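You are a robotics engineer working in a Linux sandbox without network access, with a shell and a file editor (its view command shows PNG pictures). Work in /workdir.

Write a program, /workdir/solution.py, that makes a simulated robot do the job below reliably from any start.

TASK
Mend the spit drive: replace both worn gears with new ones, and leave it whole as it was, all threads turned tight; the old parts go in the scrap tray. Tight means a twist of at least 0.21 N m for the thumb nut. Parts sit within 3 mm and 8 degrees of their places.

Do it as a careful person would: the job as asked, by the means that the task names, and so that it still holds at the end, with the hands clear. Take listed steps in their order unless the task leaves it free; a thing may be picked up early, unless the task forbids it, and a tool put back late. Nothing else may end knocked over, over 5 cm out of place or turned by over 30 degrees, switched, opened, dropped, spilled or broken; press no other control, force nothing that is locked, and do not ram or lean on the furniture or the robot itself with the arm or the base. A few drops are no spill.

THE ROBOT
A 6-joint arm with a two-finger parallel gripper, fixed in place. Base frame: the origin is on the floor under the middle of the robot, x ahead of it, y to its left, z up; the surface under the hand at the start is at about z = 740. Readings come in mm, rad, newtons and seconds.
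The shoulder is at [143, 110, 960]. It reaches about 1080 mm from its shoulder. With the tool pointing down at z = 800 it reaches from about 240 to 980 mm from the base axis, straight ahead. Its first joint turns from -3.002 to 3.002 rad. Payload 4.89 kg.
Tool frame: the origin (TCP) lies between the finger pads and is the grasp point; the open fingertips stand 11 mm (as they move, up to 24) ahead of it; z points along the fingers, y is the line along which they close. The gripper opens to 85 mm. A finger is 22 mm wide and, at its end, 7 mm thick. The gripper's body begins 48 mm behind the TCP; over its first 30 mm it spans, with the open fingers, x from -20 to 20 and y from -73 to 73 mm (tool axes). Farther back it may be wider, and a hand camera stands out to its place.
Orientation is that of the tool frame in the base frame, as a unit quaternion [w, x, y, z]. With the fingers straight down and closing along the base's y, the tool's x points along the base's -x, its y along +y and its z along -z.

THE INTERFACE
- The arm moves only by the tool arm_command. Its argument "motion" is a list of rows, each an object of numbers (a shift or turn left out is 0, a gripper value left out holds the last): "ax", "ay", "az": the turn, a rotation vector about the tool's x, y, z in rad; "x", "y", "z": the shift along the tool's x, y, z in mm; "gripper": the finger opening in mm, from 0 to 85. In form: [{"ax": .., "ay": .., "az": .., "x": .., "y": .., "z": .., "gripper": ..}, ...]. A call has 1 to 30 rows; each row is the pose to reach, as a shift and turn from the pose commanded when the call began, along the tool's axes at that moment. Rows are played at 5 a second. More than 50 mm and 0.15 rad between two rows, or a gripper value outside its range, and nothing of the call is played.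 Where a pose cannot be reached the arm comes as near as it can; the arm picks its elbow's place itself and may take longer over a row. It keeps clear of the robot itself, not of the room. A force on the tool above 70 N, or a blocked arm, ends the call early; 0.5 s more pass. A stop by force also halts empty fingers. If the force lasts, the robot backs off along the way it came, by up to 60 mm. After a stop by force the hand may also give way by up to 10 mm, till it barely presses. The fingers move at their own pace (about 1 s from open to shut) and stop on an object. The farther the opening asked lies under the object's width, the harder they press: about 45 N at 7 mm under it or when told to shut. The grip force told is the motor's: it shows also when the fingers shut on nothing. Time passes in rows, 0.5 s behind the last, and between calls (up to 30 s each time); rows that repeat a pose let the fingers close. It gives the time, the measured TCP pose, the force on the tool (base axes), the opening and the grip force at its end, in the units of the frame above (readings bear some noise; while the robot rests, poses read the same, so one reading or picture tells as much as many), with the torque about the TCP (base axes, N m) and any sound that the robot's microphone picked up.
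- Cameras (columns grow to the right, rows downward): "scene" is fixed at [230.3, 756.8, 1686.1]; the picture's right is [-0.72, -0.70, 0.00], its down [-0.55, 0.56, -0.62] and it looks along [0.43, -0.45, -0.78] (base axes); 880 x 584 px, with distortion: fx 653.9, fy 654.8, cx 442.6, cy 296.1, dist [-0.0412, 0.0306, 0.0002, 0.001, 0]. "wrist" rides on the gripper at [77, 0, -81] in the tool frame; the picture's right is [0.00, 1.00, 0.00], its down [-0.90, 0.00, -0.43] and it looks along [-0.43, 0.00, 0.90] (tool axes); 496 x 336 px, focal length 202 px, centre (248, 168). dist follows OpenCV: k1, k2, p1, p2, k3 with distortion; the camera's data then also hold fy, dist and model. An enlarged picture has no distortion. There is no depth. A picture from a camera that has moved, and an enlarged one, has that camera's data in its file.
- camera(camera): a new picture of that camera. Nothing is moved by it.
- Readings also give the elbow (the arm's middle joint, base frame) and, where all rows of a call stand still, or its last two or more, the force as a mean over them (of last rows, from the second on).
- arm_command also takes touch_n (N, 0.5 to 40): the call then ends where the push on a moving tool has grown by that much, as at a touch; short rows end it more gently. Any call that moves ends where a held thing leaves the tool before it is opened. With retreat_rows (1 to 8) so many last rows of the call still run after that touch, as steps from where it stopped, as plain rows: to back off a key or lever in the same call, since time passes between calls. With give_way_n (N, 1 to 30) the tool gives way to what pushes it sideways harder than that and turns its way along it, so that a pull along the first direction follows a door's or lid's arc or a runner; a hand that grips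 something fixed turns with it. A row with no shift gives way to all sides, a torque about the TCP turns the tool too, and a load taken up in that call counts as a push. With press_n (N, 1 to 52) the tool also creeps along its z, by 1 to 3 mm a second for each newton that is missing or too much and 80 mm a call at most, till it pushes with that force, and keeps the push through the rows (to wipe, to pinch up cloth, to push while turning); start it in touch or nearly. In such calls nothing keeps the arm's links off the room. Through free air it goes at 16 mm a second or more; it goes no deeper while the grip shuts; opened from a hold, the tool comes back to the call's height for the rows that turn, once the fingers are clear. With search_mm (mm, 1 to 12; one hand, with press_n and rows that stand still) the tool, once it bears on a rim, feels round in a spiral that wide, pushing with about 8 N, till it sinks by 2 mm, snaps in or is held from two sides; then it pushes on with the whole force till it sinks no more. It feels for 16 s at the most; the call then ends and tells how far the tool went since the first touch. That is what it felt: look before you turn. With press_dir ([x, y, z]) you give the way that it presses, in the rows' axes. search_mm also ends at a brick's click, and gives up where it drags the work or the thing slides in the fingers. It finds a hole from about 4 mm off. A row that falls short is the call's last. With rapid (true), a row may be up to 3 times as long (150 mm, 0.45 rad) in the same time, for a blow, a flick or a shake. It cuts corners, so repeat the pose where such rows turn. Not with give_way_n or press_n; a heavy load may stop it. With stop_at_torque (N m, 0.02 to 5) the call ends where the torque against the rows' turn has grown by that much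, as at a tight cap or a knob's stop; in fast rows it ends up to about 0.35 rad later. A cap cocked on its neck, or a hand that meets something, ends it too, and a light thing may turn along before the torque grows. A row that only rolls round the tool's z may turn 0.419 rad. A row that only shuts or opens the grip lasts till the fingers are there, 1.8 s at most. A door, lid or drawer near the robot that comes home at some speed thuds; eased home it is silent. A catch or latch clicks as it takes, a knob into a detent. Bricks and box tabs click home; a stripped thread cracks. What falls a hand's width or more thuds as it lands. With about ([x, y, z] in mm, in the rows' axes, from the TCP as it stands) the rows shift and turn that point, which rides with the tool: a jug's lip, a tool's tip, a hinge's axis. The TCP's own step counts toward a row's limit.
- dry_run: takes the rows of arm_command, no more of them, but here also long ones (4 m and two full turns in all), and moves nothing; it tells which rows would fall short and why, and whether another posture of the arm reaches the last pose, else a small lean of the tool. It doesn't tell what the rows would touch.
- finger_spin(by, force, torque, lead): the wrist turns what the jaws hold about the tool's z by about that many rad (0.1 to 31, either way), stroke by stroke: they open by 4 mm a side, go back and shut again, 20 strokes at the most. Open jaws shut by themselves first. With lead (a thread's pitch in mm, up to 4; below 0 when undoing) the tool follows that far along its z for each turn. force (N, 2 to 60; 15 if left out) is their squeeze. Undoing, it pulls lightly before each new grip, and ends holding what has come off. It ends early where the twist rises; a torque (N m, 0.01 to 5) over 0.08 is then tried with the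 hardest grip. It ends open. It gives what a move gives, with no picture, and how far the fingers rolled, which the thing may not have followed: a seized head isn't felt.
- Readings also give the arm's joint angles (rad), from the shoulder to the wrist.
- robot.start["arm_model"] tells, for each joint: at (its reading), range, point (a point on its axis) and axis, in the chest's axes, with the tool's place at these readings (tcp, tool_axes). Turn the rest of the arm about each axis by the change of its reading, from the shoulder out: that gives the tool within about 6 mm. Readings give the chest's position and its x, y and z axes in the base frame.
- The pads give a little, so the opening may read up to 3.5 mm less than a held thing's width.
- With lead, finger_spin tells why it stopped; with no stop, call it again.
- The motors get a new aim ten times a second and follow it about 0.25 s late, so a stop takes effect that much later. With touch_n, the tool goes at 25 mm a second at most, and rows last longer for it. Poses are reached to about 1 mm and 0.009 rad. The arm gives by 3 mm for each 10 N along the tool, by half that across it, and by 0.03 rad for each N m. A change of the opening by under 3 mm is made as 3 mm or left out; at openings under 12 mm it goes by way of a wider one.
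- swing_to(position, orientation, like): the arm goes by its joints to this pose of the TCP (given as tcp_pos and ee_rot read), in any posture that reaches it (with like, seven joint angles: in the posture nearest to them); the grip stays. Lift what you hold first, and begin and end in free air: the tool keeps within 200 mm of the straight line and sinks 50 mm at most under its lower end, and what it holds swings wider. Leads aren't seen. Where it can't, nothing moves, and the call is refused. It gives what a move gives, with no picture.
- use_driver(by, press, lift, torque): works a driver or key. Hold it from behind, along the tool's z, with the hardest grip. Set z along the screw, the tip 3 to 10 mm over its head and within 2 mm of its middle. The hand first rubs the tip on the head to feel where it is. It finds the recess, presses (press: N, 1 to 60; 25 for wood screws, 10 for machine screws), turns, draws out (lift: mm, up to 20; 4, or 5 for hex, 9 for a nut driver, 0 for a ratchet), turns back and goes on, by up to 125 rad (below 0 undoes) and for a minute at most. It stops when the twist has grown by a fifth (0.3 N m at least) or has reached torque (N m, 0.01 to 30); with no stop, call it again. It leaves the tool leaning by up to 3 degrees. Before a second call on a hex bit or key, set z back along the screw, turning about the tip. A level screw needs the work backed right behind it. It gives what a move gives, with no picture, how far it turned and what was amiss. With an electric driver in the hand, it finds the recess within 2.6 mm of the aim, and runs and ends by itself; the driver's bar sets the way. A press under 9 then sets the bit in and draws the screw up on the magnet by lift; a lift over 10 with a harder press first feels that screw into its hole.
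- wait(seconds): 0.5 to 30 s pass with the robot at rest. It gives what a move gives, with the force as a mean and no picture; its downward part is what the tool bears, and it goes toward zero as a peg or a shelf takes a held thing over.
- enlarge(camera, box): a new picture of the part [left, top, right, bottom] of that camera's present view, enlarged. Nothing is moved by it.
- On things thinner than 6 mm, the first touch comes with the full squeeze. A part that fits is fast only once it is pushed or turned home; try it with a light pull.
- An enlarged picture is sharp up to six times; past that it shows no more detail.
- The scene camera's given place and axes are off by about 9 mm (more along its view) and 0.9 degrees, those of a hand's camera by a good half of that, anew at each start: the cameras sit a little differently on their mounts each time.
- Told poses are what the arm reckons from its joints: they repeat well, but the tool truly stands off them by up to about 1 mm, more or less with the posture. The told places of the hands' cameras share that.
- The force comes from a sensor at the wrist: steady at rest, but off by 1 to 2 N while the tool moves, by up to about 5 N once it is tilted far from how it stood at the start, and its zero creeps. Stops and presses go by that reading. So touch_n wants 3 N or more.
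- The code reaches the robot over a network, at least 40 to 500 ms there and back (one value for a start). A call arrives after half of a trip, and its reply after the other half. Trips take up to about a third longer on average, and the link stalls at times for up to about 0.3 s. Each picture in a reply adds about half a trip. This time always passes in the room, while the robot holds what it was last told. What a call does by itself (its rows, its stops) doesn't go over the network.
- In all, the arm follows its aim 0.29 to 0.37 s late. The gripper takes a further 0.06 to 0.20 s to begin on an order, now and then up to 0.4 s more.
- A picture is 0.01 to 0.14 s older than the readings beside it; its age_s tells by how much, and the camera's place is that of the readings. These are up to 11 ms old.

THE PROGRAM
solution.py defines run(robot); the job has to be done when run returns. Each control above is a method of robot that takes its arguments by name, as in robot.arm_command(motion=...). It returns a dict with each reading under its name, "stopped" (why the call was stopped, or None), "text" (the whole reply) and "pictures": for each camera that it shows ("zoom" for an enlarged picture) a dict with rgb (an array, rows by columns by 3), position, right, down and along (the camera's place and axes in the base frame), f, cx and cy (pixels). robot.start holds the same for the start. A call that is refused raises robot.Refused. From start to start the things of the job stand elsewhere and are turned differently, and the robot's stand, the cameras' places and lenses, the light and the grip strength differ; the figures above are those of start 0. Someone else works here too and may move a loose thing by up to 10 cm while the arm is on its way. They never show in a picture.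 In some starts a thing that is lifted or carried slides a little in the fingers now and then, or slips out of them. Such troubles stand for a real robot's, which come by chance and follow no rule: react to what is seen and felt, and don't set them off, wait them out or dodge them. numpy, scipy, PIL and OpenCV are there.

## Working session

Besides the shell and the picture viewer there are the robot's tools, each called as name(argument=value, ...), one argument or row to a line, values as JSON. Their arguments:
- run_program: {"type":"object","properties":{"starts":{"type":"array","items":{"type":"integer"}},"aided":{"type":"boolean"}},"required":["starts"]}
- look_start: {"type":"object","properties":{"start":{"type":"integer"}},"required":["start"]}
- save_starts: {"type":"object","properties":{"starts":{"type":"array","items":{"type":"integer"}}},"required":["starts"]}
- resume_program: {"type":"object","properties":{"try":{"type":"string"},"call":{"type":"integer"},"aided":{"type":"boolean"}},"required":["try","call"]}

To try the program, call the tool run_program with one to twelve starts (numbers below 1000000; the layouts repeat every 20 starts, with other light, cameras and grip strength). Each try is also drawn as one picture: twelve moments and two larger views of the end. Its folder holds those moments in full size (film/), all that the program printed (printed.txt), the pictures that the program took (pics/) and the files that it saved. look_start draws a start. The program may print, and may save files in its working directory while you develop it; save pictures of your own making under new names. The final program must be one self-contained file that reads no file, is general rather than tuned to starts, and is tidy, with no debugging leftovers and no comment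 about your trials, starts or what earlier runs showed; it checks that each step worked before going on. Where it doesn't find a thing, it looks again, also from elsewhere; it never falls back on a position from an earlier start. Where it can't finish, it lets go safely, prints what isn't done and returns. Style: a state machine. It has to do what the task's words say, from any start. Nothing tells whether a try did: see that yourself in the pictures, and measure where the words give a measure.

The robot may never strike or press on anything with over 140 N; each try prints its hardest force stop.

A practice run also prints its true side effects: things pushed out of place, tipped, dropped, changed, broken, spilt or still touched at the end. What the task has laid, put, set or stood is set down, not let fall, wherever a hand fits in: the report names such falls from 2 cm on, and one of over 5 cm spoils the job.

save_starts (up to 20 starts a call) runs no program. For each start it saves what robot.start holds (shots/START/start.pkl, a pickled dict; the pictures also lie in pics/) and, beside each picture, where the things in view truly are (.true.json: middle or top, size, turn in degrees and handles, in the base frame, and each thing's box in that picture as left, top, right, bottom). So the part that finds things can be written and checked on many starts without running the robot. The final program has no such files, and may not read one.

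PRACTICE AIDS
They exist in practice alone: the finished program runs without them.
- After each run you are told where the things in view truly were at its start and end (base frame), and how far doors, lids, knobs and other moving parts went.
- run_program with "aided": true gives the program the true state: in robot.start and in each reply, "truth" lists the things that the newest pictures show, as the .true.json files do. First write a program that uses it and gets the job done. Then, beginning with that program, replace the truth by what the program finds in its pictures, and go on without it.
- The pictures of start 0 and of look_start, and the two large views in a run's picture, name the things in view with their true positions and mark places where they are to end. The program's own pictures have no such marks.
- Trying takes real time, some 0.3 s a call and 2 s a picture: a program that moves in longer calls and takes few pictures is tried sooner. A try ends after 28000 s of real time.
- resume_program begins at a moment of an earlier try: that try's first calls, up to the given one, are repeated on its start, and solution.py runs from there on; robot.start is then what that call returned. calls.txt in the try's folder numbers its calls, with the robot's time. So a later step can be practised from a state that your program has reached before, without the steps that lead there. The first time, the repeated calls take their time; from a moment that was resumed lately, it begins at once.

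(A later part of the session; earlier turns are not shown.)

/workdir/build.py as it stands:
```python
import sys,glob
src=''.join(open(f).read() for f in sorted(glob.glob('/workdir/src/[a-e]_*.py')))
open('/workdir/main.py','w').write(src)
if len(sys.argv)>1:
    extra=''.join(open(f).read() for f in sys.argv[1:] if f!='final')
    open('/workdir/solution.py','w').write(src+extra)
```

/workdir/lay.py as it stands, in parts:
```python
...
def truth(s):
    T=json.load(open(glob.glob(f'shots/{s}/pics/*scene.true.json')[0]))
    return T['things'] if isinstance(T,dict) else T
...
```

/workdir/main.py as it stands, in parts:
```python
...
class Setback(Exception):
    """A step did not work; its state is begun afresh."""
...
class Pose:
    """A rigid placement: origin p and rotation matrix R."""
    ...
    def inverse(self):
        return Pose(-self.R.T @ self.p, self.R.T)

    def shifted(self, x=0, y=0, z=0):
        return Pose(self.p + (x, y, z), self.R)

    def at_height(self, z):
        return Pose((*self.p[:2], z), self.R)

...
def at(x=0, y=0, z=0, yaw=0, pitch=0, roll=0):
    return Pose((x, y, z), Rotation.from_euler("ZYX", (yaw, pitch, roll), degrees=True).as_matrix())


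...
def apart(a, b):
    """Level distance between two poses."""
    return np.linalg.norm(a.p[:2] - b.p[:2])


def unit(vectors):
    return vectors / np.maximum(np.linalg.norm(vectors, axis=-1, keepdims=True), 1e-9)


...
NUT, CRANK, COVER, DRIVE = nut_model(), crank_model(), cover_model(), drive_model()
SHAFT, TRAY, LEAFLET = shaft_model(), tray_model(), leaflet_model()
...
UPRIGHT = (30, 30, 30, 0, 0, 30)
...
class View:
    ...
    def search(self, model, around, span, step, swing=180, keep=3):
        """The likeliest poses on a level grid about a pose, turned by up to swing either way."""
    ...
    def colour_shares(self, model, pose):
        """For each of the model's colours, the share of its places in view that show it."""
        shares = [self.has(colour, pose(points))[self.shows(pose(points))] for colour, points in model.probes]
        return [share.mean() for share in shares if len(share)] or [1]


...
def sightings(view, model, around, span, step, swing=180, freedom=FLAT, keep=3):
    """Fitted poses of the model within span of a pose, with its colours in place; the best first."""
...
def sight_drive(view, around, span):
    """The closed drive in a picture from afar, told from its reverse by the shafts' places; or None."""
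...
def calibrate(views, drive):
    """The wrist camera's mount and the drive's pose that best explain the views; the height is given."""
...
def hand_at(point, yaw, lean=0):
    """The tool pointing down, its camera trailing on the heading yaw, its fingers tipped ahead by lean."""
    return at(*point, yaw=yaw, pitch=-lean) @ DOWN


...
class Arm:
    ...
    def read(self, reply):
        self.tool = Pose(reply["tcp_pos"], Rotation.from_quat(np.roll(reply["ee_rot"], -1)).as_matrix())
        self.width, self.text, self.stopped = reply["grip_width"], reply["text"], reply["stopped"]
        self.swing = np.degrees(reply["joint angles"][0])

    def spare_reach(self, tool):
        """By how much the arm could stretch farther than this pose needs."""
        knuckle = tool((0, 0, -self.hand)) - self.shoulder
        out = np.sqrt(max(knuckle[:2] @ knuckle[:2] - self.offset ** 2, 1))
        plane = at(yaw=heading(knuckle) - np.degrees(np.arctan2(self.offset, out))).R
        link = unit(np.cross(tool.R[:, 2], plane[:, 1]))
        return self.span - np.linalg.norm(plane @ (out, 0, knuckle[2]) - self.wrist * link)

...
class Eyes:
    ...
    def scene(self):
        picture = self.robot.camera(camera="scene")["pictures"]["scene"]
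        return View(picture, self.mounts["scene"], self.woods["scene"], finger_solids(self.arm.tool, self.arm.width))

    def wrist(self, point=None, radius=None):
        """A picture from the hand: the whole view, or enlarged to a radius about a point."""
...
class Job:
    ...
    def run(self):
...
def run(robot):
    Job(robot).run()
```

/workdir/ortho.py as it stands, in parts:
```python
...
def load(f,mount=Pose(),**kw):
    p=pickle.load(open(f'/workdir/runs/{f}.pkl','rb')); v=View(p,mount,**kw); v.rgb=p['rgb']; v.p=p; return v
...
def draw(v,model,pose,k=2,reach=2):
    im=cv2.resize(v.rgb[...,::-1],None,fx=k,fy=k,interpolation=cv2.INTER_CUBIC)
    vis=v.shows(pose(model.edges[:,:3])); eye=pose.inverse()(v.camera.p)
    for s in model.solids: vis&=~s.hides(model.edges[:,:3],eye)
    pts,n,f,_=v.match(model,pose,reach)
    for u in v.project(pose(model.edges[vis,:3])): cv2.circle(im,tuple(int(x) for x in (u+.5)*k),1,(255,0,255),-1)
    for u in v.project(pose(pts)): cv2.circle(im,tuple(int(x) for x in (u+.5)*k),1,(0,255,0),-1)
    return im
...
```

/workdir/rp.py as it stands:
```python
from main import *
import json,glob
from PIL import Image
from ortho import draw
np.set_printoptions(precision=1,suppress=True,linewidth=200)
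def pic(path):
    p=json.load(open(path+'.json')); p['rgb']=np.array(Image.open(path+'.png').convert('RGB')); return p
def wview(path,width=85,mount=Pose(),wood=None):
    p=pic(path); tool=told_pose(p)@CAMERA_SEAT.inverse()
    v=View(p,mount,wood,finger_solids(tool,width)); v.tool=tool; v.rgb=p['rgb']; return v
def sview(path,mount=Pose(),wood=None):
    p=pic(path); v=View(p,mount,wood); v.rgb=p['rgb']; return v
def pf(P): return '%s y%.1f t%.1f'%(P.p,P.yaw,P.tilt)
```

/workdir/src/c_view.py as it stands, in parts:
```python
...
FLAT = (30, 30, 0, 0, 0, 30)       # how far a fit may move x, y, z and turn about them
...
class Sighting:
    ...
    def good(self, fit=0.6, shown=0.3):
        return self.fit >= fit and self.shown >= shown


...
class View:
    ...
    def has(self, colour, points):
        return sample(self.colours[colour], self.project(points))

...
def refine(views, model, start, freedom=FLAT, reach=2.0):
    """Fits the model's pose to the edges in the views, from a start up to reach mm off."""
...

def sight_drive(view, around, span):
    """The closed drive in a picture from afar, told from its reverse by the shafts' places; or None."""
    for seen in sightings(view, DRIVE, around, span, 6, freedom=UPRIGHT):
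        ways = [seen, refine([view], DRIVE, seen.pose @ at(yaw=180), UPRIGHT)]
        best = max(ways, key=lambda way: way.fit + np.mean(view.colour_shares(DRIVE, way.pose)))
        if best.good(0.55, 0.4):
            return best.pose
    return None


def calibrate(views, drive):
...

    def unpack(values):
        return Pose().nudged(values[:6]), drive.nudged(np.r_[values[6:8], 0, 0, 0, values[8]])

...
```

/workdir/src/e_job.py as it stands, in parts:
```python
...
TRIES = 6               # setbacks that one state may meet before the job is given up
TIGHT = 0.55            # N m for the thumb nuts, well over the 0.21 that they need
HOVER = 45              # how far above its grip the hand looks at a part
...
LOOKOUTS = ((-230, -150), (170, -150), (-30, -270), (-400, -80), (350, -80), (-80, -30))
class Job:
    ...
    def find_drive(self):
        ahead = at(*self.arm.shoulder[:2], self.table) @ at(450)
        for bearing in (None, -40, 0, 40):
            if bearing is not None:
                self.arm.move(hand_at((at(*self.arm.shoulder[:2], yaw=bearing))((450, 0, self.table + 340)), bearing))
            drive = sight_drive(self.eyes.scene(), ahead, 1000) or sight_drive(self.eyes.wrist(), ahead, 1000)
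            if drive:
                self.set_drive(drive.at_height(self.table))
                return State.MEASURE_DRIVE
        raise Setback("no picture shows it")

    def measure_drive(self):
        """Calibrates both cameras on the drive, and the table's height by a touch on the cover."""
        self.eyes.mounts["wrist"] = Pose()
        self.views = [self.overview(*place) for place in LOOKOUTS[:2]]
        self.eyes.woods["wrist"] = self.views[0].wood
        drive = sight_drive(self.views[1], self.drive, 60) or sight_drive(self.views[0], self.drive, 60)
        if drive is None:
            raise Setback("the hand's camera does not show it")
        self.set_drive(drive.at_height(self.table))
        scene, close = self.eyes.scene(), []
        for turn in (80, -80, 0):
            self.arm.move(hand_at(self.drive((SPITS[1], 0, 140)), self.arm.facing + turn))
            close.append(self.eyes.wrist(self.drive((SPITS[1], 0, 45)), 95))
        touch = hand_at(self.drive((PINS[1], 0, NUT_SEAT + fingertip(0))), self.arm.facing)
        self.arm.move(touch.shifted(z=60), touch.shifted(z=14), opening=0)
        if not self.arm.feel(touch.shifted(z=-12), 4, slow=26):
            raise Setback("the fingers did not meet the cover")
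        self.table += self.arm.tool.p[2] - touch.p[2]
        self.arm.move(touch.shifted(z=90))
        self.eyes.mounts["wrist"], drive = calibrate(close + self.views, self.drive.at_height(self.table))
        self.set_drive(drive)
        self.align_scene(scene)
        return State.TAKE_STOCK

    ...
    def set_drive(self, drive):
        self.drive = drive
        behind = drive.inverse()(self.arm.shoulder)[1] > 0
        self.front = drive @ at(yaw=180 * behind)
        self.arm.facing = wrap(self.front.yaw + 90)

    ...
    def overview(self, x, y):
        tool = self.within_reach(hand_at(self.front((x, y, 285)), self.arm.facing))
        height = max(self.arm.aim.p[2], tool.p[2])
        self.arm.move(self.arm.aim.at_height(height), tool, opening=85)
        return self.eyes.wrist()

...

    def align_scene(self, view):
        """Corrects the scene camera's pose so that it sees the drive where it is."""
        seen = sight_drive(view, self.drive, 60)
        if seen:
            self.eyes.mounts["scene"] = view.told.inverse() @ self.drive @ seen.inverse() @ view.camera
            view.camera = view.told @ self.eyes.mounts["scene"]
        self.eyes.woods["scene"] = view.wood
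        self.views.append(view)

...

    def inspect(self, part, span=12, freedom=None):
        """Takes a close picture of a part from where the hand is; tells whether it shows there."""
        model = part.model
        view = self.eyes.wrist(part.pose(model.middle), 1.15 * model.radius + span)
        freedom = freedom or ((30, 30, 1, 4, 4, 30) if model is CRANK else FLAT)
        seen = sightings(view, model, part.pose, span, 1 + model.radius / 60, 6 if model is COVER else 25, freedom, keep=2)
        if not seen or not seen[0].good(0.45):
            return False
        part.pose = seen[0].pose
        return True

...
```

View /workdir/m.png

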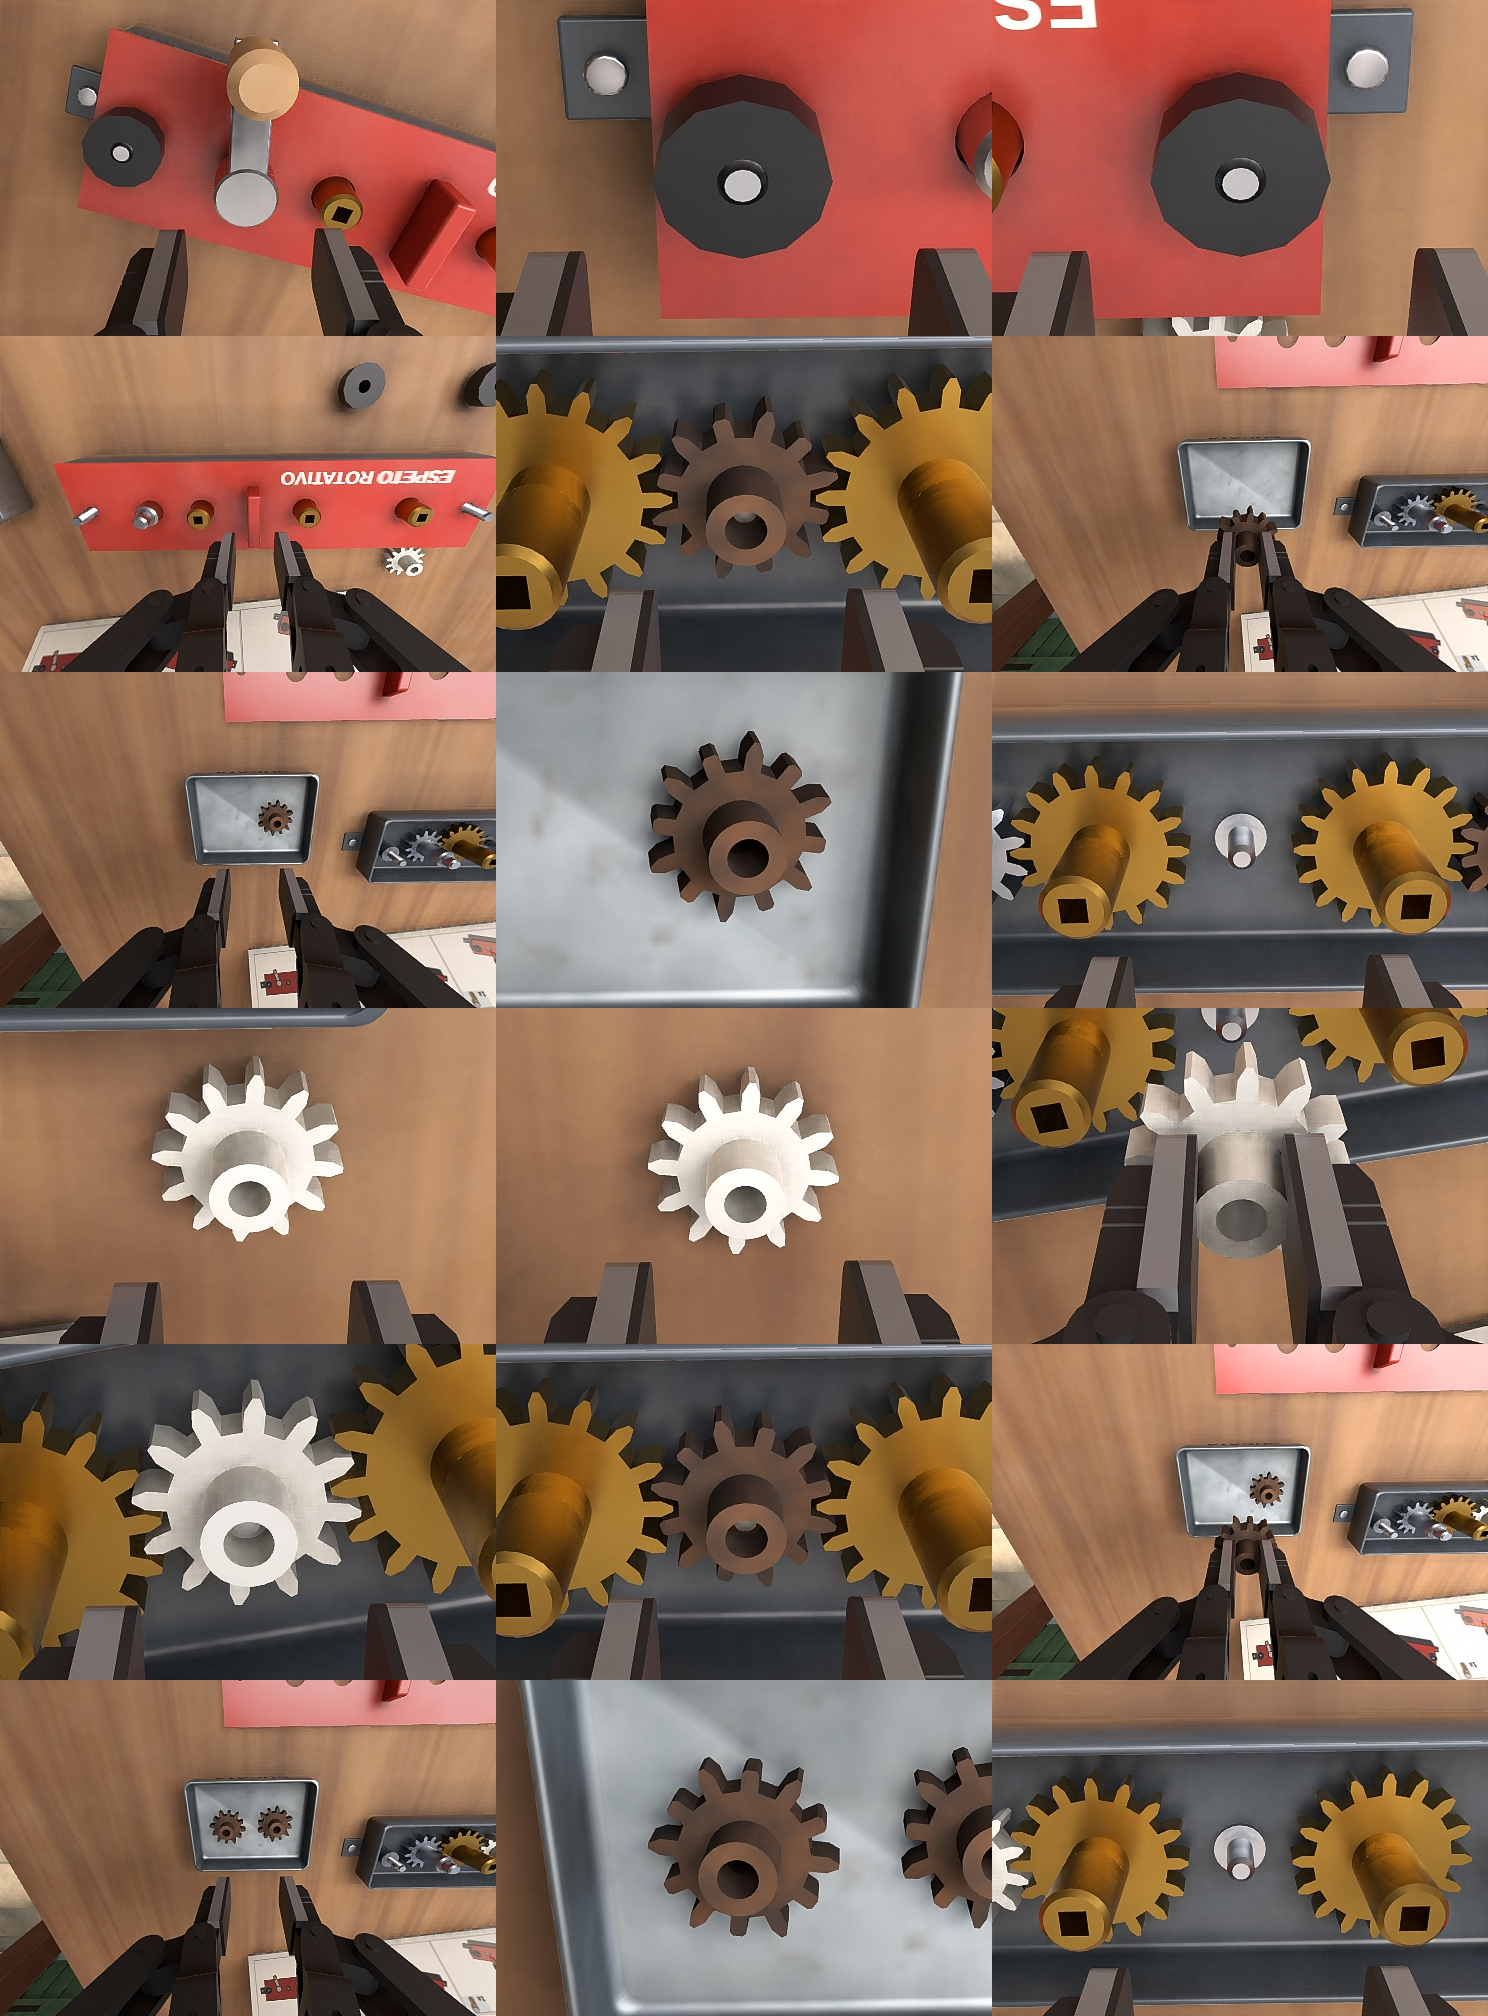

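```bash
cd /workdir && head -20 lay.py && cat > t3.py <<'EOF'
from rp import *
import pickle,os,sys
from multiprocessing import Pool
from lay import truth
def setup(run):
    s=int(run.split('start')[1])%20
    T=truth(s)
    c=[t for t in T if t['name']=='drive cover' and 'centre' in t][0]
    true=at(*c['centre'][:2],740,c['yaw'])
    fs=sorted(f[:-4] for f in glob.glob(f'runs/{run}/pics/*.png'))[3:9]
    ws=[f for f in fs if 'scene' not in f]; sc=[f for f in fs if 'scene' in f][0]
    v0=wview(ws[0]); vs=[wview(f,wood=v0.wood) for f in ws]
    m,d=calibrate(vs,true)
    sv=sview(sc); seen=sight_drive(sv,d,60)
    sv.camera=d@seen.inverse()@sv.camera
    pickle.dump((vs[:2]+[sv],d,T),open(f'/tmp/{run}.pkl','wb'))
if __name__=='__main__':
    runs=sorted(os.path.basename(r) for r in glob.glob('runs/01[567]_*'))
    Pool(4).map(setup,runs)
EOF
nproc; python3 t3.py; ls /tmp/*.pkl | wc -l
```

```text
import pickle,json,glob,numpy as np,cv2
def truth(s):
    T=json.load(open(glob.glob(f'shots/{s}/pics/*scene.true.json')[0]))
    return T['things'] if isinstance(T,dict) else T
if __name__=='__main__':
    for t in truth(0): print(t)
    tiles=[]
    for s in range(20):
        T=truth(s)
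        cov=[t for t in T if t['name']=='drive cover'][0]
        a=np.radians(cov['yaw']); R=np.array([[np.cos(a),-np.sin(a)],[np.sin(a),np.cos(a)]]); O=np.array(cov['centre'][:2])
        k=0.33
        im=np.full((300,400,3),255,np.uint8)
        P=lambda p:tuple(int(v) for v in (np.array([200+30,110])+np.array([1,-1])*k*(R.T@(np.array(p[:2])-O))))
        cv2.circle(im,P([60,0]),int(920*k),(200,200,200),1)
        for t in T:
            c=np.array(t.get('centre',t.get('top')))[:2]; sz=t['size']; y=np.radians(t.get('yaw',0))
            if t['name'] in('idler gear','thumb nut'): cv2.circle(im,P(c),int(sz[0]/2*k),(255,0,0) if 'idler' in t['name'] else (0,0,0),-1)
            elif sz[0]<1000:
                Q=np.array([[np.cos(y),-np.sin(y)],[np.sin(y),np.cos(y)]])
2
16multiprocessing.pool.RemoteTraceback: 
"""
Traceback (most recent call last):
  File "/workdir/t3.py", line 15, in setup
    sv.camera=d@seen.inverse()@sv.camera
                ^^^^^^^^^^^^
AttributeError: 'NoneType' object has no attribute 'inverse'
"""

The above exception was the direct cause of the following exception:

Traceback (most recent call last):
  File "/workdir/t3.py", line 19, in <module>
    Pool(4).map(setup,runs)
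    ~~~~~~~~~~~^^^^^^^^^^^^
AttributeError: 'NoneType' object has no attribute 'inverse'
```

```bash
cd /workdir && python3 - <<'EOF'
s=open('t3.py').read()
s=s.replace("""    sv=sview(sc); seen=sight_drive(sv,d,60)
    sv.camera=d@seen.inverse()@sv.camera
    pickle.dump((vs[:2]+[sv],d,T)""","""    s0=sview(f'runs/{run}/pics/001_scene'); sv=sview(sc); seen=sight_drive(s0,d,60)
    if not sight_drive(sv,d,60): print(run,'no drive in later scene')
    s0.camera=sv.camera=d@seen.inverse()@sv.camera
    pickle.dump((vs[:2]+[s0,sv],d,T)""").replace('Pool(4)','Pool(2)')
open('t3.py','w').write(s)
EOF
python3 t3.py; cat > t4.py <<'EOF'
from rp import *
import pickle,os
for f in sorted(glob.glob('/tmp/01*.pkl')):
    vs,d,T=pickle.load(open(f,'rb'))
    t=[t for t in T if t['name']=='leaflet']
    tp=d.inverse()@at(*t[0]['centre'][:2],740,t[0]['yaw']) if t else None
    print(os.path.basename(f),'true',tp and pf(tp))
    for v in vs:
        print('    ',[(pf(d.inverse()@s.pose),round(float(s.fit),2),round(s.shown,2)) for s in sightings(v,LEAFLET,d@at(y=220),350,10,45,UPRIGHT,keep=2)])
EOF
python3 t4.py
```

```text
016_start9 no drive in later scene
015_start0.pkl true None
     [('[116.6 145.8   2.7] y-1.5 t0.0', 0.97, 0.3), ('[ 59.2 244.8  -0.3] y38.6 t0.0', 0.22, 0.09)]
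     [('[150.1 139.7  -0.4] y1.1 t0.0', 0.7, 0.21), ('[259.1 142.7   1.8] y-1.6 t0.0', 0.57, 0.44)]
     [('[117.6 155.2   5.6] y-1.6 t0.0', 0.77, 1.0), ('[151.9 217.4   4. ] y-4.1 t0.0', 0.33, 1.0)]
     [('[117.6 155.2   5.6] y-1.6 t0.0', 0.78, 1.0), ('[152.8 218.6   2.8] y-4.2 t0.0', 0.32, 1.0)]
015_start2.pkl true None
     [('[  2.9 234.   -0.5] y4.5 t0.0', 0.7, 0.24), ('[ 90.  199.9   0. ] y26.4 t0.0', 0.33, 0.09)]
     [('[ -4.7 231.2   1.4] y4.3 t0.0', 0.81, 0.27), ('[98.5 26.7  5.1] y-0.0 t0.0', 0.44, 0.43)]
     [('[-10.6 221.   11.1] y5.1 t0.0', 0.51, 1.0), ('[ 86.  395.5   2.4] y-8.7 t0.0', 0.22, 1.0)]
     [('[-10.6 221.1  11. ] y5.2 t0.0', 0.53, 1.0), ('[ 84.6 393.8   3.1] y-8.5 t0.0', 0.19, 1.0)]
015_start4.pkl true None
     [('[101.3 234.6  -0.5] y8.5 t0.0', 0.79, 0.3)]
     [('[ 88.6 231.7   1.5] y8.6 t0.0', 0.83, 0.31), ('[-97.1 235.2  -1.2] y-44.3 t0.0', 0.4, 0.1)]
     [('[ 93.5 236.3   4.7] y9.2 t0.0', 0.54, 0.98), ('[131.5 341.   -2.5] y-0.1 t0.0', 0.2, 0.89)]
     [('[ 94.7 237.9   3.9] y9.4 t0.0', 0.59, 0.98), ('[131.8 342.4  -3.5] y0.0 t0.0', 0.25, 0.89)]
015_start5.pkl true None
     [('[111.7 221.4   6.7] y10.6 t0.0', 0.78, 0.38), ('[ 49.  264.2   1.6] y41.9 t0.0', 0.27, 0.11)]
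     [('[117.4 230.5  -0.6] y10.7 t0.0', 1.0, 0.33), ('[-77.6 216.4  -3.1] y-49.3 t0.0', 0.26, 0.24)]
     [('[112.  225.1   2.8] y11.4 t0.0', 0.46, 1.0), ('[147.  317.    3.9] y7.2 t0.0', 0.23, 1.0)]
     [('[112.  225.    2.9] y11.4 t0.0', 0.46, 1.0), ('[147.3 317.8   3. ] y7.2 t0.0', 0.25, 1.0)]
015_start6.pkl true None
     [('[-114.1  157.7    1.1] y6.6 t0.0', 0.91, 0.33), ('[-219.5  144.7    2. ] y6.7 t0.0', 0.78, 0.19)]
     [('[-122.   161.1   -2.6] y6.7 t0.0', 0.88, 0.43), ('[-5.7 31.6 -4.1] y0.0 t0.0', 0.48, 0.62)]
     [('[-120.7  150.7   13.5] y8.8 t0.0', 0.56, 1.0), ('[-78.5 239.2   0.4] y3.7 t0.0', 0.28, 1.0)]
     [('[-121.   150.4   14.1] y8.8 t0.0', 0.56, 1.0), ('[-76.8 241.5  -0.5] y3.3 t0.0', 0.28, 1.0)]
015_start8.pkl true None
     [('[-61.1 209.4   3.4] y-3.4 t0.0', 1.0, 0.38), ('[103.3 256.6   1. ] y35.1 t0.0', 0.33, 0.03)]
     [('[-62.  211.5   1.5] y-3.4 t0.0', 0.88, 0.25), ('[-128.   226.4   -2.7] y-43.7 t0.0', 0.36, 0.15)]
     [('[-60.9 211.2   4.9] y-1.5 t0.0', 0.58, 1.0), ('[-28.3 287.    0.2] y-10.1 t0.0', 0.23, 1.0)]
     [('[-61.1 210.9   5.1] y-1.5 t0.0', 0.58, 1.0), ('[-24.2 291.3  -1.5] y-10.7 t0.0', 0.23, 1.0)]
016_start1.pkl true [118.8 190.2   0. ] y-6.9 t0.0
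     [('[114.7 162.4   5.8] y-6.9 t0.0', 0.91, 0.33), ('[ 65.6 235.3   0.1] y40.8 t0.0', 0.11, 0.09)]
     [('[260.3 150.4   0. ] y-6.9 t0.0', 0.7, 0.42), ('[110.2 143.   -1.5] y0.8 t0.0', 0.59, 0.39)]
     [('[116.  167.1   0.4] y-5.8 t0.0', 0.36, 1.0), ('[357.3 188.2   1.4] y39.0 t0.0', 0.35, 1.0)]
     [('[116.  167.3   0.6] y-5.7 t0.0', 0.36, 1.0), ('[357.1 188.2   1.8] y39.0 t0.0', 0.36, 1.0)]
016_start10.pkl true None
     [('[ 4.6 35.9 -3.8] y-0.7 t0.0', 0.49, 0.36), ('[164.   28.9  -0.5] y-5.6 t0.0', 0.24, 0.3)]
     [('[ 40.4 195.9   3.2] y-13.4 t0.0', 0.9, 0.43), ('[126.3 179.    2. ] y20.9 t0.0', 0.31, 0.3)]
     [('[ 48.3 201.7  -2.4] y-11.9 t0.0', 0.62, 1.0), ('[-96.9 232.3  -1.8] y-13.4 t0.0', 0.37, 0.97)]
016_start11.pkl true None
     [('[ 20.3 195.    1.9] y-12.0 t0.0', 0.86, 0.45), ('[ 94.2 186.5  -0.6] y17.4 t0.0', 0.25, 0.33)]
     [('[ 19.2 195.7   0.7] y-12.0 t0.0', 0.93, 0.31), ('[165.1 159.2  -0.5] y-19.0 t0.0', 0.23, 0.27)]
     [('[ 17.2 191.4   7.1] y-11.3 t0.0', 0.66, 1.0), ('[-126.2  220.     7.4] y-11.7 t0.0', 0.47, 0.95)]
016_start12.pkl true None
     [('[-60.8 192.9   2.4] y0.8 t0.0', 0.93, 0.31), ('[-61.3 119.6  -0.2] y23.3 t0.0', 0.11, 0.36)]
     [('[-60.4 190.    5.4] y0.8 t0.0', 0.94, 0.36), ('[-165.6  220.8    3.5] y-23.0 t0.0', 0.64, 0.11)]
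     [('[-61.7 198.2   6.9] y1.2 t0.0', 0.68, 1.0), ('[  6.9 278.   -3. ] y6.7 t0.0', 0.32, 1.0)]
     [('[-61.7 198.3   6.9] y1.2 t0.0', 0.68, 1.0), ('[  5.9 276.   -2.1] y7.0 t0.0', 0.32, 1.0)]
016_start13.pkl true None
     [('[125.5 202.4   5.1] y-2.4 t0.0', 0.93, 0.31), ('[ 49.7 230.1  -0.1] y41.7 t0.0', 0.25, 0.12)]
     [('[271.2 201.1   0.7] y-2.3 t0.0', 0.9, 0.32), ('[186.1 106.7   1.7] y-8.3 t0.0', 0.15, 0.28)]
     [('[118.3 201.8   6.7] y-1.0 t0.0', 0.38, 1.0), ('[190.9 278.7  -1.1] y-5.9 t0.0', 0.3, 1.0)]
     [('[116.6 200.9   8.9] y-0.8 t0.0', 0.38, 1.0), ('[191.2 279.2  -1.7] y-5.8 t0.0', 0.29, 1.0)]
016_start3.pkl true None
     [('[ 12.  232.6   2.1] y13.1 t0.0', 0.9, 0.22), ('[ 96.1 241.2   1.3] y33.9 t0.0', 0.38, 0.08)]
     [('[ 12.6 227.8   3.7] y11.8 t0.0', 1.0, 0.32), ('[-174.5  264.6   -0.1] y-41.8 t0.0', 0.25, 0.04)]
     [('[  1.9 221.   15.2] y13.0 t0.0', 0.45, 1.0), ('[ 63.1 323.4   1.4] y7.7 t0.0', 0.21, 1.0)]
     [('[  2.  221.   15.1] y13.0 t0.0', 0.44, 1.0), ('[ 63.5 318.6   0.2] y9.1 t0.0', 0.28, 1.0)]
016_start7.pkl true None
     [('[ -9.1 251.1   1.3] y4.3 t0.0', 0.65, 0.24), ('[ 71.5 191.2  -1. ] y31.9 t0.0', 0.14, 0.07)]
     [('[ -8.2 254.   -1.1] y4.5 t0.0', 0.84, 0.26)]
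     [('[-14.1 245.6  12. ] y6.5 t0.0', 0.66, 1.0), ('[ 26.  356.4   0.8] y-1.1 t0.0', 0.32, 1.0)]
     [('[ -9.8 253.3   9.4] y4.5 t0.0', 0.65, 1.0), ('[ 26.1 356.1   1. ] y-1.2 t0.0', 0.29, 1.0)]
017_start14.pkl true None
     [('[-30.4 265.6   0.4] y-2.7 t0.0', 0.81, 0.28), ('[  5.2 389.7  -0. ] y-43.4 t0.0', 0.5, 0.02)]
     [('[-40.9 269.9  -0.1] y-2.7 t0.0', 1.0, 0.26), ('[110.7 230.6   0. ] y40.7 t0.0', 0.0, 0.0)]
     [('[-37.4 266.8   3. ] y-1.2 t0.0', 0.7, 1.0), ('[ 69.  429.   -2.5] y-14.8 t0.0', 0.27, 1.0)]
017_start15.pkl true None
     [('[-49.  204.4  -0.9] y7.8 t0.0', 0.78, 0.28), ('[114.7 244.7   0. ] y40.3 t0.0', 0.0, 0.0)]
     [('[-55.9 198.1   5. ] y7.6 t0.0', 1.0, 0.35), ('[-152.5  193.4    1.4] y-27.1 t0.0', 0.27, 0.16)]
     [('[-65.2 213.2  -6.8] y7.7 t0.0', 0.53, 1.0), ('[  1.1 126.2  -9.6] y-0.0 t0.0', 0.52, 1.0)]
     [('[-65.1 213.2  -6.7] y7.7 t0.0', 0.53, 1.0), ('[  1.3 126.   -9.5] y-0.0 t0.0', 0.51, 1.0)]
017_start16.pkl true None
     [('[-43.2 167.4   2.8] y-0.7 t0.0', 0.93, 0.47), ('[-29.8  90.   -2.8] y23.6 t0.0', 0.24, 0.57)]
     [('[-43.8 166.4   3.7] y-0.8 t0.0', 0.93, 0.47), ('[-157.6  203.3   -6. ] y-26.7 t0.0', 0.29, 0.43)]
     [('[-40.6 176.3   2.4] y-0.2 t0.0', 0.59, 1.0), ('[ -1.9 237.2   1.8] y-2.5 t0.0', 0.31, 1.0)]
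     [('[-38.4 178.7   0.4] y-0.5 t0.0', 0.65, 1.0), ('[  3.1 247.8  -2.7] y-4.6 t0.0', 0.25, 1.0)]multiprocessing.pool.RemoteTraceback: 
"""
Traceback (most recent call last):
  File "/workdir/t3.py", line 16, in setup
    s0.camera=sv.camera=d@seen.inverse()@sv.camera
                          ^^^^^^^^^^^^
AttributeError: 'NoneType' object has no attribute 'inverse'
"""

The above exception was the direct cause of the following exception:

Traceback (most recent call last):
  File "/workdir/t3.py", line 20, in <module>
    Pool(2).map(setup,runs)
    ~~~~~~~~~~~^^^^^^^^^^^^
AttributeError: 'NoneType' object has no attribute 'inverse'
```

```bash
cd /workdir && cat > t5.py <<'EOF'
from rp import *
from lay import truth
for run in ('016_start9','016_start10','017_start14','016_start1'):
    T=truth(int(run.split('start')[1])); c=[t for t in T if t['name']=='drive cover' and 'centre' in t][0]
    d=at(*c['centre'][:2],740,c['yaw'])
    v=sview(f'runs/{run}/pics/001_scene')
    print(run,pf(d),v.wood)
    for span in (60,1000):
        print('  search',[pf(p) for p in v.search(DRIVE,d,span,6)])
        print('  ',[(pf(s.pose),round(float(s.fit),2),np.round(v.colour_shares(DRIVE,s.pose),2).tolist()) for s in sightings(v,DRIVE,d,span,6,freedom=UPRIGHT)])
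    if run[-1]=='9':
        s=sightings(v,DRIVE,d,60,6,freedom=UPRIGHT); cv2.imwrite('m.png',draw(v,DRIVE,s[0].pose if s else d,2))
EOF
python3 t5.py
```

```text
016_start9 [685. 350. 740.] y-90.0 t0.0 [ 0.5 -0.1]
  search ['[679. 362. 740.] y-87.7 t0.0', '[679. 404. 740.] y92.3 t0.0', '[667. 374. 740.] y-85.3 t0.0']
   [('[680.8 362.7 738.6] y-89.0 t0.0', 0.43, [1.0, 0.6899999976158142, 0.7699999809265137]), ('[678.3 406.6 741.2] y90.8 t0.0', 0.37, [0.8799999952316284, 0.6200000047683716, 0.3799999952316284]), ('[680.5 361.1 736. ] y-88.1 t0.0', 0.3, [0.949999988079071, 0.8299999833106995, 0.8899999856948853])]
  search ['[679. 362. 740.] y-87.7 t0.0', '[991. 296. 740.] y-83.0 t0.0']
   [('[680.8 362.7 738.6] y-89.0 t0.0', 0.43, [1.0, 0.6899999976158142, 0.7699999809265137])]
016_start10 [685. 350. 740.] y-90.0 t0.0 [ 0.6 -0. ]
  search ['[685. 374. 740.] y-90.0 t0.0', '[685. 410. 740.] y90.0 t0.0', '[679. 392. 740.] y-90.0 t0.0']
   [('[687.2 370.6 738.1] y-90.2 t0.0', 0.54, [1.0, 0.6299999952316284, 0.9700000286102295]), ('[686.1 382.4 740.8] y-90.2 t0.0', 0.47, [1.0, 0.44999998807907104, 0.75]), ('[686.4 413.4 740.6] y89.8 t0.0', 0.45, [0.8799999952316284, 0.5299999713897705, 0.3799999952316284])]
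  search ['[685. 374. 740.] y-90.0 t0.0', '[949. 212. 740.] y15.2 t0.0', '[1069. -274.  740.] y-43.2 t0.0']
   [('[687.2 370.6 738.1] y-90.2 t0.0', 0.54, [1.0, 0.6299999952316284, 0.9700000286102295])]
017_start14 [635. 250. 740.] y-90.0 t0.0 [ 0.7 -0.1]
  search ['[635. 268. 740.] y-90.0 t0.0', '[635. 304. 740.] y90.0 t0.0', '[629. 286. 740.] y-90.0 t0.0']
   [('[644.4 294.9 732.1] y89.5 t0.0', 0.49, [0.8399999737739563, 0.3100000023841858, 0.7400000095367432]), ('[637.8 264.2 738.3] y-88.9 t0.0', 0.45, [1.0, 0.38999998569488525, 0.9100000262260437]), ('[630.6 279.9 744.3] y-87.5 t0.0', 0.3, [0.9399999976158142, 0.20999999344348907, 0.6100000143051147])]
  search ['[635. 268. 740.] y-90.0 t0.0', '[995. 178. 740.] y19.9 t0.0', '[1457.  520.  740.] y-38.6 t0.0']
   [('[637.8 264.2 738.3] y-88.9 t0.0', 0.45, [1.0, 0.38999998569488525, 0.9100000262260437])]
016_start1 [735. 250. 740.] y-90.0 t0.0 [ 0.6 -0. ]
  search ['[723. 262. 740.] y-90.0 t0.0', '[717. 304. 740.] y92.3 t0.0', '[711. 274. 740.] y-90.0 t0.0']
   [('[723.5 254.9 735.6] y-90.7 t0.0', 0.72, [1.0, 0.5899999737739563, 1.0]), ('[723.4 301.5 737.1] y89.3 t0.0', 0.51, [0.8100000023841858, 0.8100000023841858, 0.25]), ('[723.3 261.1 734.7] y-90.1 t0.0', 0.4, [1.0, 0.6299999952316284, 0.8999999761581421])]
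  search ['[723. 262. 740.] y-90.0 t0.0', '[705.  88. 740.] y83.0 t0.0', '[963.  28. 740.] y22.2 t0.0']
   [('[723.5 254.9 735.6] y-90.7 t0.0', 0.72, [1.0, 0.5899999737739563, 1.0])]
```

```bash
cd /workdir && python3 - <<'EOF'
p='src/c_view.py'; s=open(p).read()
a=s.index('def sight_drive('); b=s.index('    def unpack(values):')
s=s[:a]+'''def fit_drive(view, around, span, depths):
    """The best fit of the closed drive near a pose, tried at several depths for a camera that is not yet calibrated."""
    ray = unit(view.camera.p - around.p)
    starts = [pose for depth in depths for pose in view.search(DRIVE, around.shifted(*depth * ray), span, 2.5, 3, keep=2)]
    return max((refine([view], DRIVE, pose, (20, 20, 20, 2, 2, 3), 3) for pose in starts),
               key=lambda seen: seen.fit, default=Sighting(around, 0, 0))


def sight_drive(view, around, span):
    """The closed drive in a picture from afar, told from its reverse by the shafts' places; or None."""
    for pose in view.search(DRIVE, around, span, 6):
        ways = [fit_drive(view, pose @ at(yaw=turn), 14, range(-20, 21, 10)) for turn in (0, 180)]
        best = max(ways, key=lambda way: way.fit + np.mean(view.colour_shares(DRIVE, way.pose)))
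        if best.good(0.55, 0.4) and min(view.colour_shares(DRIVE, best.pose)) > 0.4:
            return best.pose
    return None


def calibrate(views, drive):
    """The wrist camera's mount and the drive's pose that best explain the views; the height is given."""
    fits = [fit_drive(view, drive, 22, range(-16, 17, 4)) for view in views]
    if not all(seen.good(0.5, 0.15) for seen in fits):
        raise Setback("the drive does not show in a close picture")
    poses = [seen.pose for seen in fits]

'''+s[b:]
open(p,'w').write(s)
EOF
python3 build.py; cat > t5.py <<'EOF'
from rp import *
from lay import truth
import time
from multiprocessing import Pool
def one(f):
    s=int(f.split('start')[1].split('/')[0]) if 'start' in f else int(f.split('/')[1])
    T=truth(s%20); c=[t for t in T if t['name']=='drive cover' and 'centre' in t][0]
    d=at(*c['centre'][:2],740,c['yaw'])
    v=sview(f[:-4]); t=time.time()
    p=sight_drive(v,at(510,0,740),1000)
    r=refine([v],DRIVE,p,(.01,)*6) if p else None
    return '%s %s %.1fs'%(f,p and (pf(d.inverse()@p),round(float(r.fit),2),np.round(np.array(v.colour_shares(DRIVE,p),float),2).tolist()),time.time()-t)
if __name__=='__main__':
    for l in Pool(2).map(one,sorted(glob.glob('shots/*/pics/*scene.png'))): print(l)
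EOF
python3 t5.py
```

```text
shots/0/pics/000_scene.png ('[-19.4   5.2   3.1] y0.6 t1.0', 0.77, [1.0, 0.55, 1.0]) 3.4s
shots/1/pics/000_scene.png ('[ -7.4 -12.2  -2.9] y-0.5 t0.7', 0.74, [1.0, 0.65, 1.0]) 3.3s
shots/10/pics/000_scene.png ('[-19.9   3.8  -4.7] y0.4 t1.6', 0.72, [1.0, 0.66, 1.0]) 2.9s
shots/11/pics/000_scene.png ('[-4.4  8.1  1.8] y1.4 t0.4', 0.73, [1.0, 0.62, 1.0]) 3.7s
shots/12/pics/000_scene.png ('[  5.2 -13.    2. ] y-0.0 t0.5', 0.76, [1.0, 0.6, 1.0]) 3.3s
shots/13/pics/000_scene.png ('[-10.6  -2.    8.8] y0.5 t0.9', 0.78, [1.0, 0.49, 1.0]) 3.2s
shots/14/pics/000_scene.png None 4.6s
shots/15/pics/000_scene.png None 4.7s
shots/16/pics/000_scene.png ('[2.1 4.4 5.1] y0.6 t0.5', 0.74, [1.0, 0.54, 1.0]) 3.4s
shots/17/pics/000_scene.png ('[-17.9 -16.6 -13.4] y0.8 t0.7', 0.79, [1.0, 0.5, 1.0]) 2.6s
shots/18/pics/000_scene.png ('[ 7.2 18.6 13.5] y-0.3 t1.2', 0.77, [0.94, 0.53, 1.0]) 3.6s
shots/19/pics/000_scene.png ('[  1.9 -17.7   1.9] y0.4 t0.2', 0.85, [1.0, 0.57, 1.0]) 3.2s
shots/2/pics/000_scene.png ('[ 8.7 -2.  -1.8] y0.3 t0.5', 0.73, [1.0, 0.7, 1.0]) 3.0s
shots/3/pics/000_scene.png ('[-12.4   4.2  11.1] y0.4 t1.3', 0.73, [1.0, 0.55, 1.0]) 2.9s
shots/4/pics/000_scene.png ('[21.1  9.   0.3] y-1.1 t0.9', 0.77, [0.97, 0.66, 1.0]) 3.4s
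shots/5/pics/000_scene.png ('[-1.   3.1  0.8] y-0.0 t0.5', 0.79, [0.96, 0.5, 0.88]) 3.0s
shots/6/pics/000_scene.png ('[-8.5 -8.9  6.3] y0.4 t1.1', 0.75, [1.0, 0.51, 1.0]) 3.3s
shots/7/pics/000_scene.png ('[-10.2 -13.9   3. ] y0.2 t0.6', 0.77, [1.0, 0.66, 1.0]) 2.6s
shots/8/pics/000_scene.png ('[-12.1  -6.7   7.2] y0.7 t0.4', 0.76, [1.0, 0.61, 1.0]) 3.3s
shots/9/pics/000_scene.png ('[  3.1  11.3 -17. ] y0.6 t0.8', 0.75, [0.95, 0.58, 1.0]) 2.7s
```

```bash
cd /workdir && python3 - <<'EOF'
def sub(p,a,b,n=1):
    s=open(p).read(); assert s.count(a)>=1,(p,a); open(p,'w').write(s.replace(a,b) if n==0 else s.replace(a,b,n))
def between(p,a,b,new):
    s=open(p).read(); i=s.index(a); j=s.index(b,i); open(p,'w').write(s[:i]+new+s[j:])
sub('src/c_view.py','if best.good(0.55, 0.4) and min(view.colour_shares(DRIVE, best.pose)) > 0.4:','if best.good(0.55, 0.4) and np.mean(view.colour_shares(DRIVE, best.pose)) > 0.6:')
J='src/e_job.py'
sub(J,'TIGHT = 0.55 ','TIGHT = 0.45 ')
sub(J,'''            drive = sight_drive(self.eyes.scene(), ahead, 1000) or sight_drive(self.eyes.wrist(), ahead, 1000)
''','''            self.views = [self.eyes.scene()]
            drive = sight_drive(self.views[0], ahead, 1000) or sight_drive(self.eyes.wrist(), ahead, 1000)
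''')
between(J,'''        self.eyes.mounts["wrist"] = Pose()''','        for turn in (80, -80, 0)','''        overviews = [self.overview(*place) for place in LOOKOUTS[:2]]
        self.eyes.woods["wrist"] = overviews[0].wood
        drive = sight_drive(overviews[1], self.drive, 60) or sight_drive(overviews[0], self.drive, 60)
        if drive is None:
            raise Setback("the hand's camera does not show it")
        self.set_drive(drive.at_height(self.table))
        scene, close = self.eyes.scene(), []
''')
sub(J,'calibrate(close + self.views, self.drive.at_height(self.table))','calibrate(close + overviews, self.drive.at_height(self.table))')
sub(J,'''        self.align_scene(scene)
''','''        self.align_scene(self.views + [scene])
        self.views += [scene] + overviews
''')
between(J,'    def align_scene(','    def inspect(','''    def align_scene(self, views):
        """Corrects the scene camera's pose so that it sees the drive where it is."""
        seen = next(filter(None, (sight_drive(view, self.drive, 60) for view in views)), self.drive)
        self.eyes.mounts["scene"] = views[0].told.inverse() @ self.drive @ seen.inverse() @ views[0].told
        self.eyes.woods["scene"] = views[0].wood
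        for view in views:
            view.camera = view.told @ self.eyes.mounts["scene"]

    def sight_leaflet(self):
        starts = [seen.pose.at_height(self.table) for view in self.views[-3:]
                  for seen in sightings(view, LEAFLET, self.front @ at(y=220), 350, 10, 25, UPRIGHT, keep=2)]
        best = max((refine(self.views, LEAFLET, pose, FLAT, 8) for pose in starts), key=lambda seen: seen.fit, default=None)
        return best.pose if best and best.good(0.3, 0.2) else None

    def on_table(self, views, model, step, fit, around=None, span=620):
        """The poses in which the views show such a thing standing on the table, the surest first."""
        found = []
        for view in views:
            for seen in sightings(view, model, around or self.front, span, step, keep=4):
                amid_wood = view.has("wood", seen.pose(model.surround)).mean()
                if seen.good(fit, 0.5) and amid_wood > 0.25 and self.arm.spare_reach(hand_at(seen.pose.p, 0)) > -250:
                    found.append((seen.fit * seen.shown + 0.3 * amid_wood + 0.3 * bool(view.tool), seen.pose))
        poses = []
        for _, pose in sorted(found, key=lambda entry: -entry[0]):
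            if all(apart(pose, other) > 1.5 * model.radius for other in poses):
                poses.append(pose)
        return poses

''')
EOF
python3 build.py && python3 t3.py && cat > t4.py <<'EOF'
from rp import *
import pickle,os
for f in sorted(glob.glob('/tmp/01*.pkl')):
    vs,d,T=pickle.load(open(f,'rb')); vs=vs[2:]+vs[:2]
    starts=[s.pose.at_height(740) for v in vs[-3:] for s in sightings(v,LEAFLET,d@at(y=220),350,10,25,UPRIGHT,keep=2)]
    r=sorted((refine(vs,LEAFLET,p,FLAT,8) for p in starts),key=lambda s:-s.fit)
    print(os.path.basename(f),[(pf(d.inverse()@s.pose)[:-5],round(float(s.fit),2),round(s.shown,2)) for s in r[:4]])
EOF
python3 t4.py
```

```text
015_start0.pkl [('[116.4 146.9   0. ] y-1.4', 0.58, 0.63), ('[114.2 147.4   0. ] y-1.2', 0.54, 0.63), ('[258.2 143.2   0. ] y-1.5', 0.43, 0.66), ('[148.7 219.3   0. ] y-4.8', 0.26, 0.62)]
015_start2.pkl [('[ -4.9 228.7   0. ] y4.5', 0.4, 0.63), ('[  1.3 231.2   0. ] y4.3', 0.31, 0.63), ('[ -7.8 225.5   0. ] y5.8', 0.29, 0.63), ('[ 86.9 396.1   0. ] y-8.8', 0.21, 0.61)]
015_start4.pkl [('[ 96.3 242.2   0. ] y8.8', 0.57, 0.64), ('[100.5 231.6   0. ] y8.8', 0.47, 0.64), ('[ 94.3 230.5   0. ] y8.8', 0.47, 0.65), ('[146.  388.7   0. ] y-7.5', 0.21, 0.53)]
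015_start5.pkl [('[117.4 229.1   0. ] y10.7', 0.45, 0.68), ('[116.6 225.6   0. ] y10.6', 0.43, 0.68), ('[111.  224.9   0. ] y10.8', 0.4, 0.68), ('[151.2 317.8   0. ] y7.1', 0.22, 0.65)]
015_start6.pkl [('[-114.   156.3    0. ] y6.7', 0.49, 0.7), ('[-113.4  166.7    0. ] y6.8', 0.48, 0.69), ('[-113.7  156.3    0. ] y6.7', 0.48, 0.7), ('[-7.1 29.6  0. ] y0.1', 0.34, 0.79)]
015_start8.pkl [('[-63.  208.6   0. ] y-3.2', 0.48, 0.66), ('[-63.3 208.7   0. ] y-3.2', 0.47, 0.66), ('[-64.2 210.1   0. ] y-2.1', 0.44, 0.67), ('[-29.1 290.    0. ] y-10.9', 0.24, 0.63)]
016_start1.pkl [('[120.2 165.5   0. ] y-6.6', 0.55, 0.67), ('[260.9 149.3   0. ] y-6.6', 0.44, 0.65), ('[109.  141.8   0. ] y0.9', 0.32, 0.7), ('[73.2 30.   0. ] y0.3', 0.31, 0.76)]
016_start10.pkl [('[ 40.7 197.2   0. ] y-13.1', 0.5, 0.69), ('[ 45.6 195.6   0. ] y-11.4', 0.36, 0.69), ('[-89.2 237.3   0. ] y-12.2', 0.3, 0.63), ('[ 7.6 40.1  0. ] y0.0', 0.21, 0.72)]
016_start11.pkl [('[ 22.3 197.1   0. ] y-11.9', 0.55, 0.69), ('[ 23.3 197.    0. ] y-11.8', 0.53, 0.69), ('[ 22.8 197.1   0. ] y-11.9', 0.53, 0.69), ('[105.4 179.5   0. ] y-12.1', 0.33, 0.63)]
016_start12.pkl [('[-60.8 191.    0. ] y1.1', 0.44, 0.67), ('[-60.6 191.    0. ] y1.1', 0.43, 0.67), ('[-61.6 196.1   0. ] y1.9', 0.4, 0.67), ('[  3.7 271.6   0. ] y7.4', 0.26, 0.63)]
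016_start13.pkl [('[126.6 205.3   0. ] y-1.9', 0.61, 0.67), ('[126.9 204.7   0. ] y-2.1', 0.57, 0.67), ('[271.5 199.8   0. ] y-2.3', 0.46, 0.62), ('[269.2 260.5   0. ] y13.3', 0.37, 0.62)]
016_start3.pkl [('[ 13.4 227.7   0. ] y11.7', 0.51, 0.64), ('[ 13.  227.6   0. ] y11.8', 0.51, 0.64), ('[ 11.6 233.3   0. ] y13.8', 0.4, 0.64), ('[ 60.9 313.4   0. ] y9.4', 0.22, 0.62)]
016_start7.pkl [('[ -9.1 248.5   0. ] y5.1', 0.43, 0.62), ('[ -8.8 251.4   0. ] y5.5', 0.39, 0.62), ('[-11.1 246.1   0. ] y6.2', 0.36, 0.62), ('[ 16.1 320.2   0. ] y0.8', 0.25, 0.62)]
016_start9.pkl [('[-130.   202.7    0. ] y9.4', 0.61, 0.6), ('[-117.7  217.5    0. ] y10.1', 0.52, 0.6), ('[-106.6  206.4    0. ] y9.4', 0.44, 0.62), ('[-276.3  178.4    0. ] y6.5', 0.3, 0.48)]
017_start14.pkl [('[-36. 267.   0.] y-2.5', 0.6, 0.63), ('[-41.  267.4   0. ] y-2.8', 0.59, 0.62), ('[-32.4 266.8   0. ] y-2.5', 0.56, 0.64), ('[ 48.9 263.2   0. ] y-2.7', 0.34, 0.69)]
017_start15.pkl [('[-55.9 200.7   0. ] y7.1', 0.56, 0.66), ('[-56.3 200.1   0. ] y7.4', 0.54, 0.66), ('[-49.3 201.1   0. ] y7.4', 0.44, 0.65), ('[ 10.1 122.4   0. ] y0.1', 0.38, 0.73)]
017_start16.pkl [('[-43.5 167.5   0. ] y-0.6', 0.55, 0.73), ('[-43.5 167.5   0. ] y-0.6', 0.55, 0.73), ('[-38.4 178.6   0. ] y-0.4', 0.44, 0.72), ('[  2.9 248.6   0. ] y-4.6', 0.2, 0.66)]
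```

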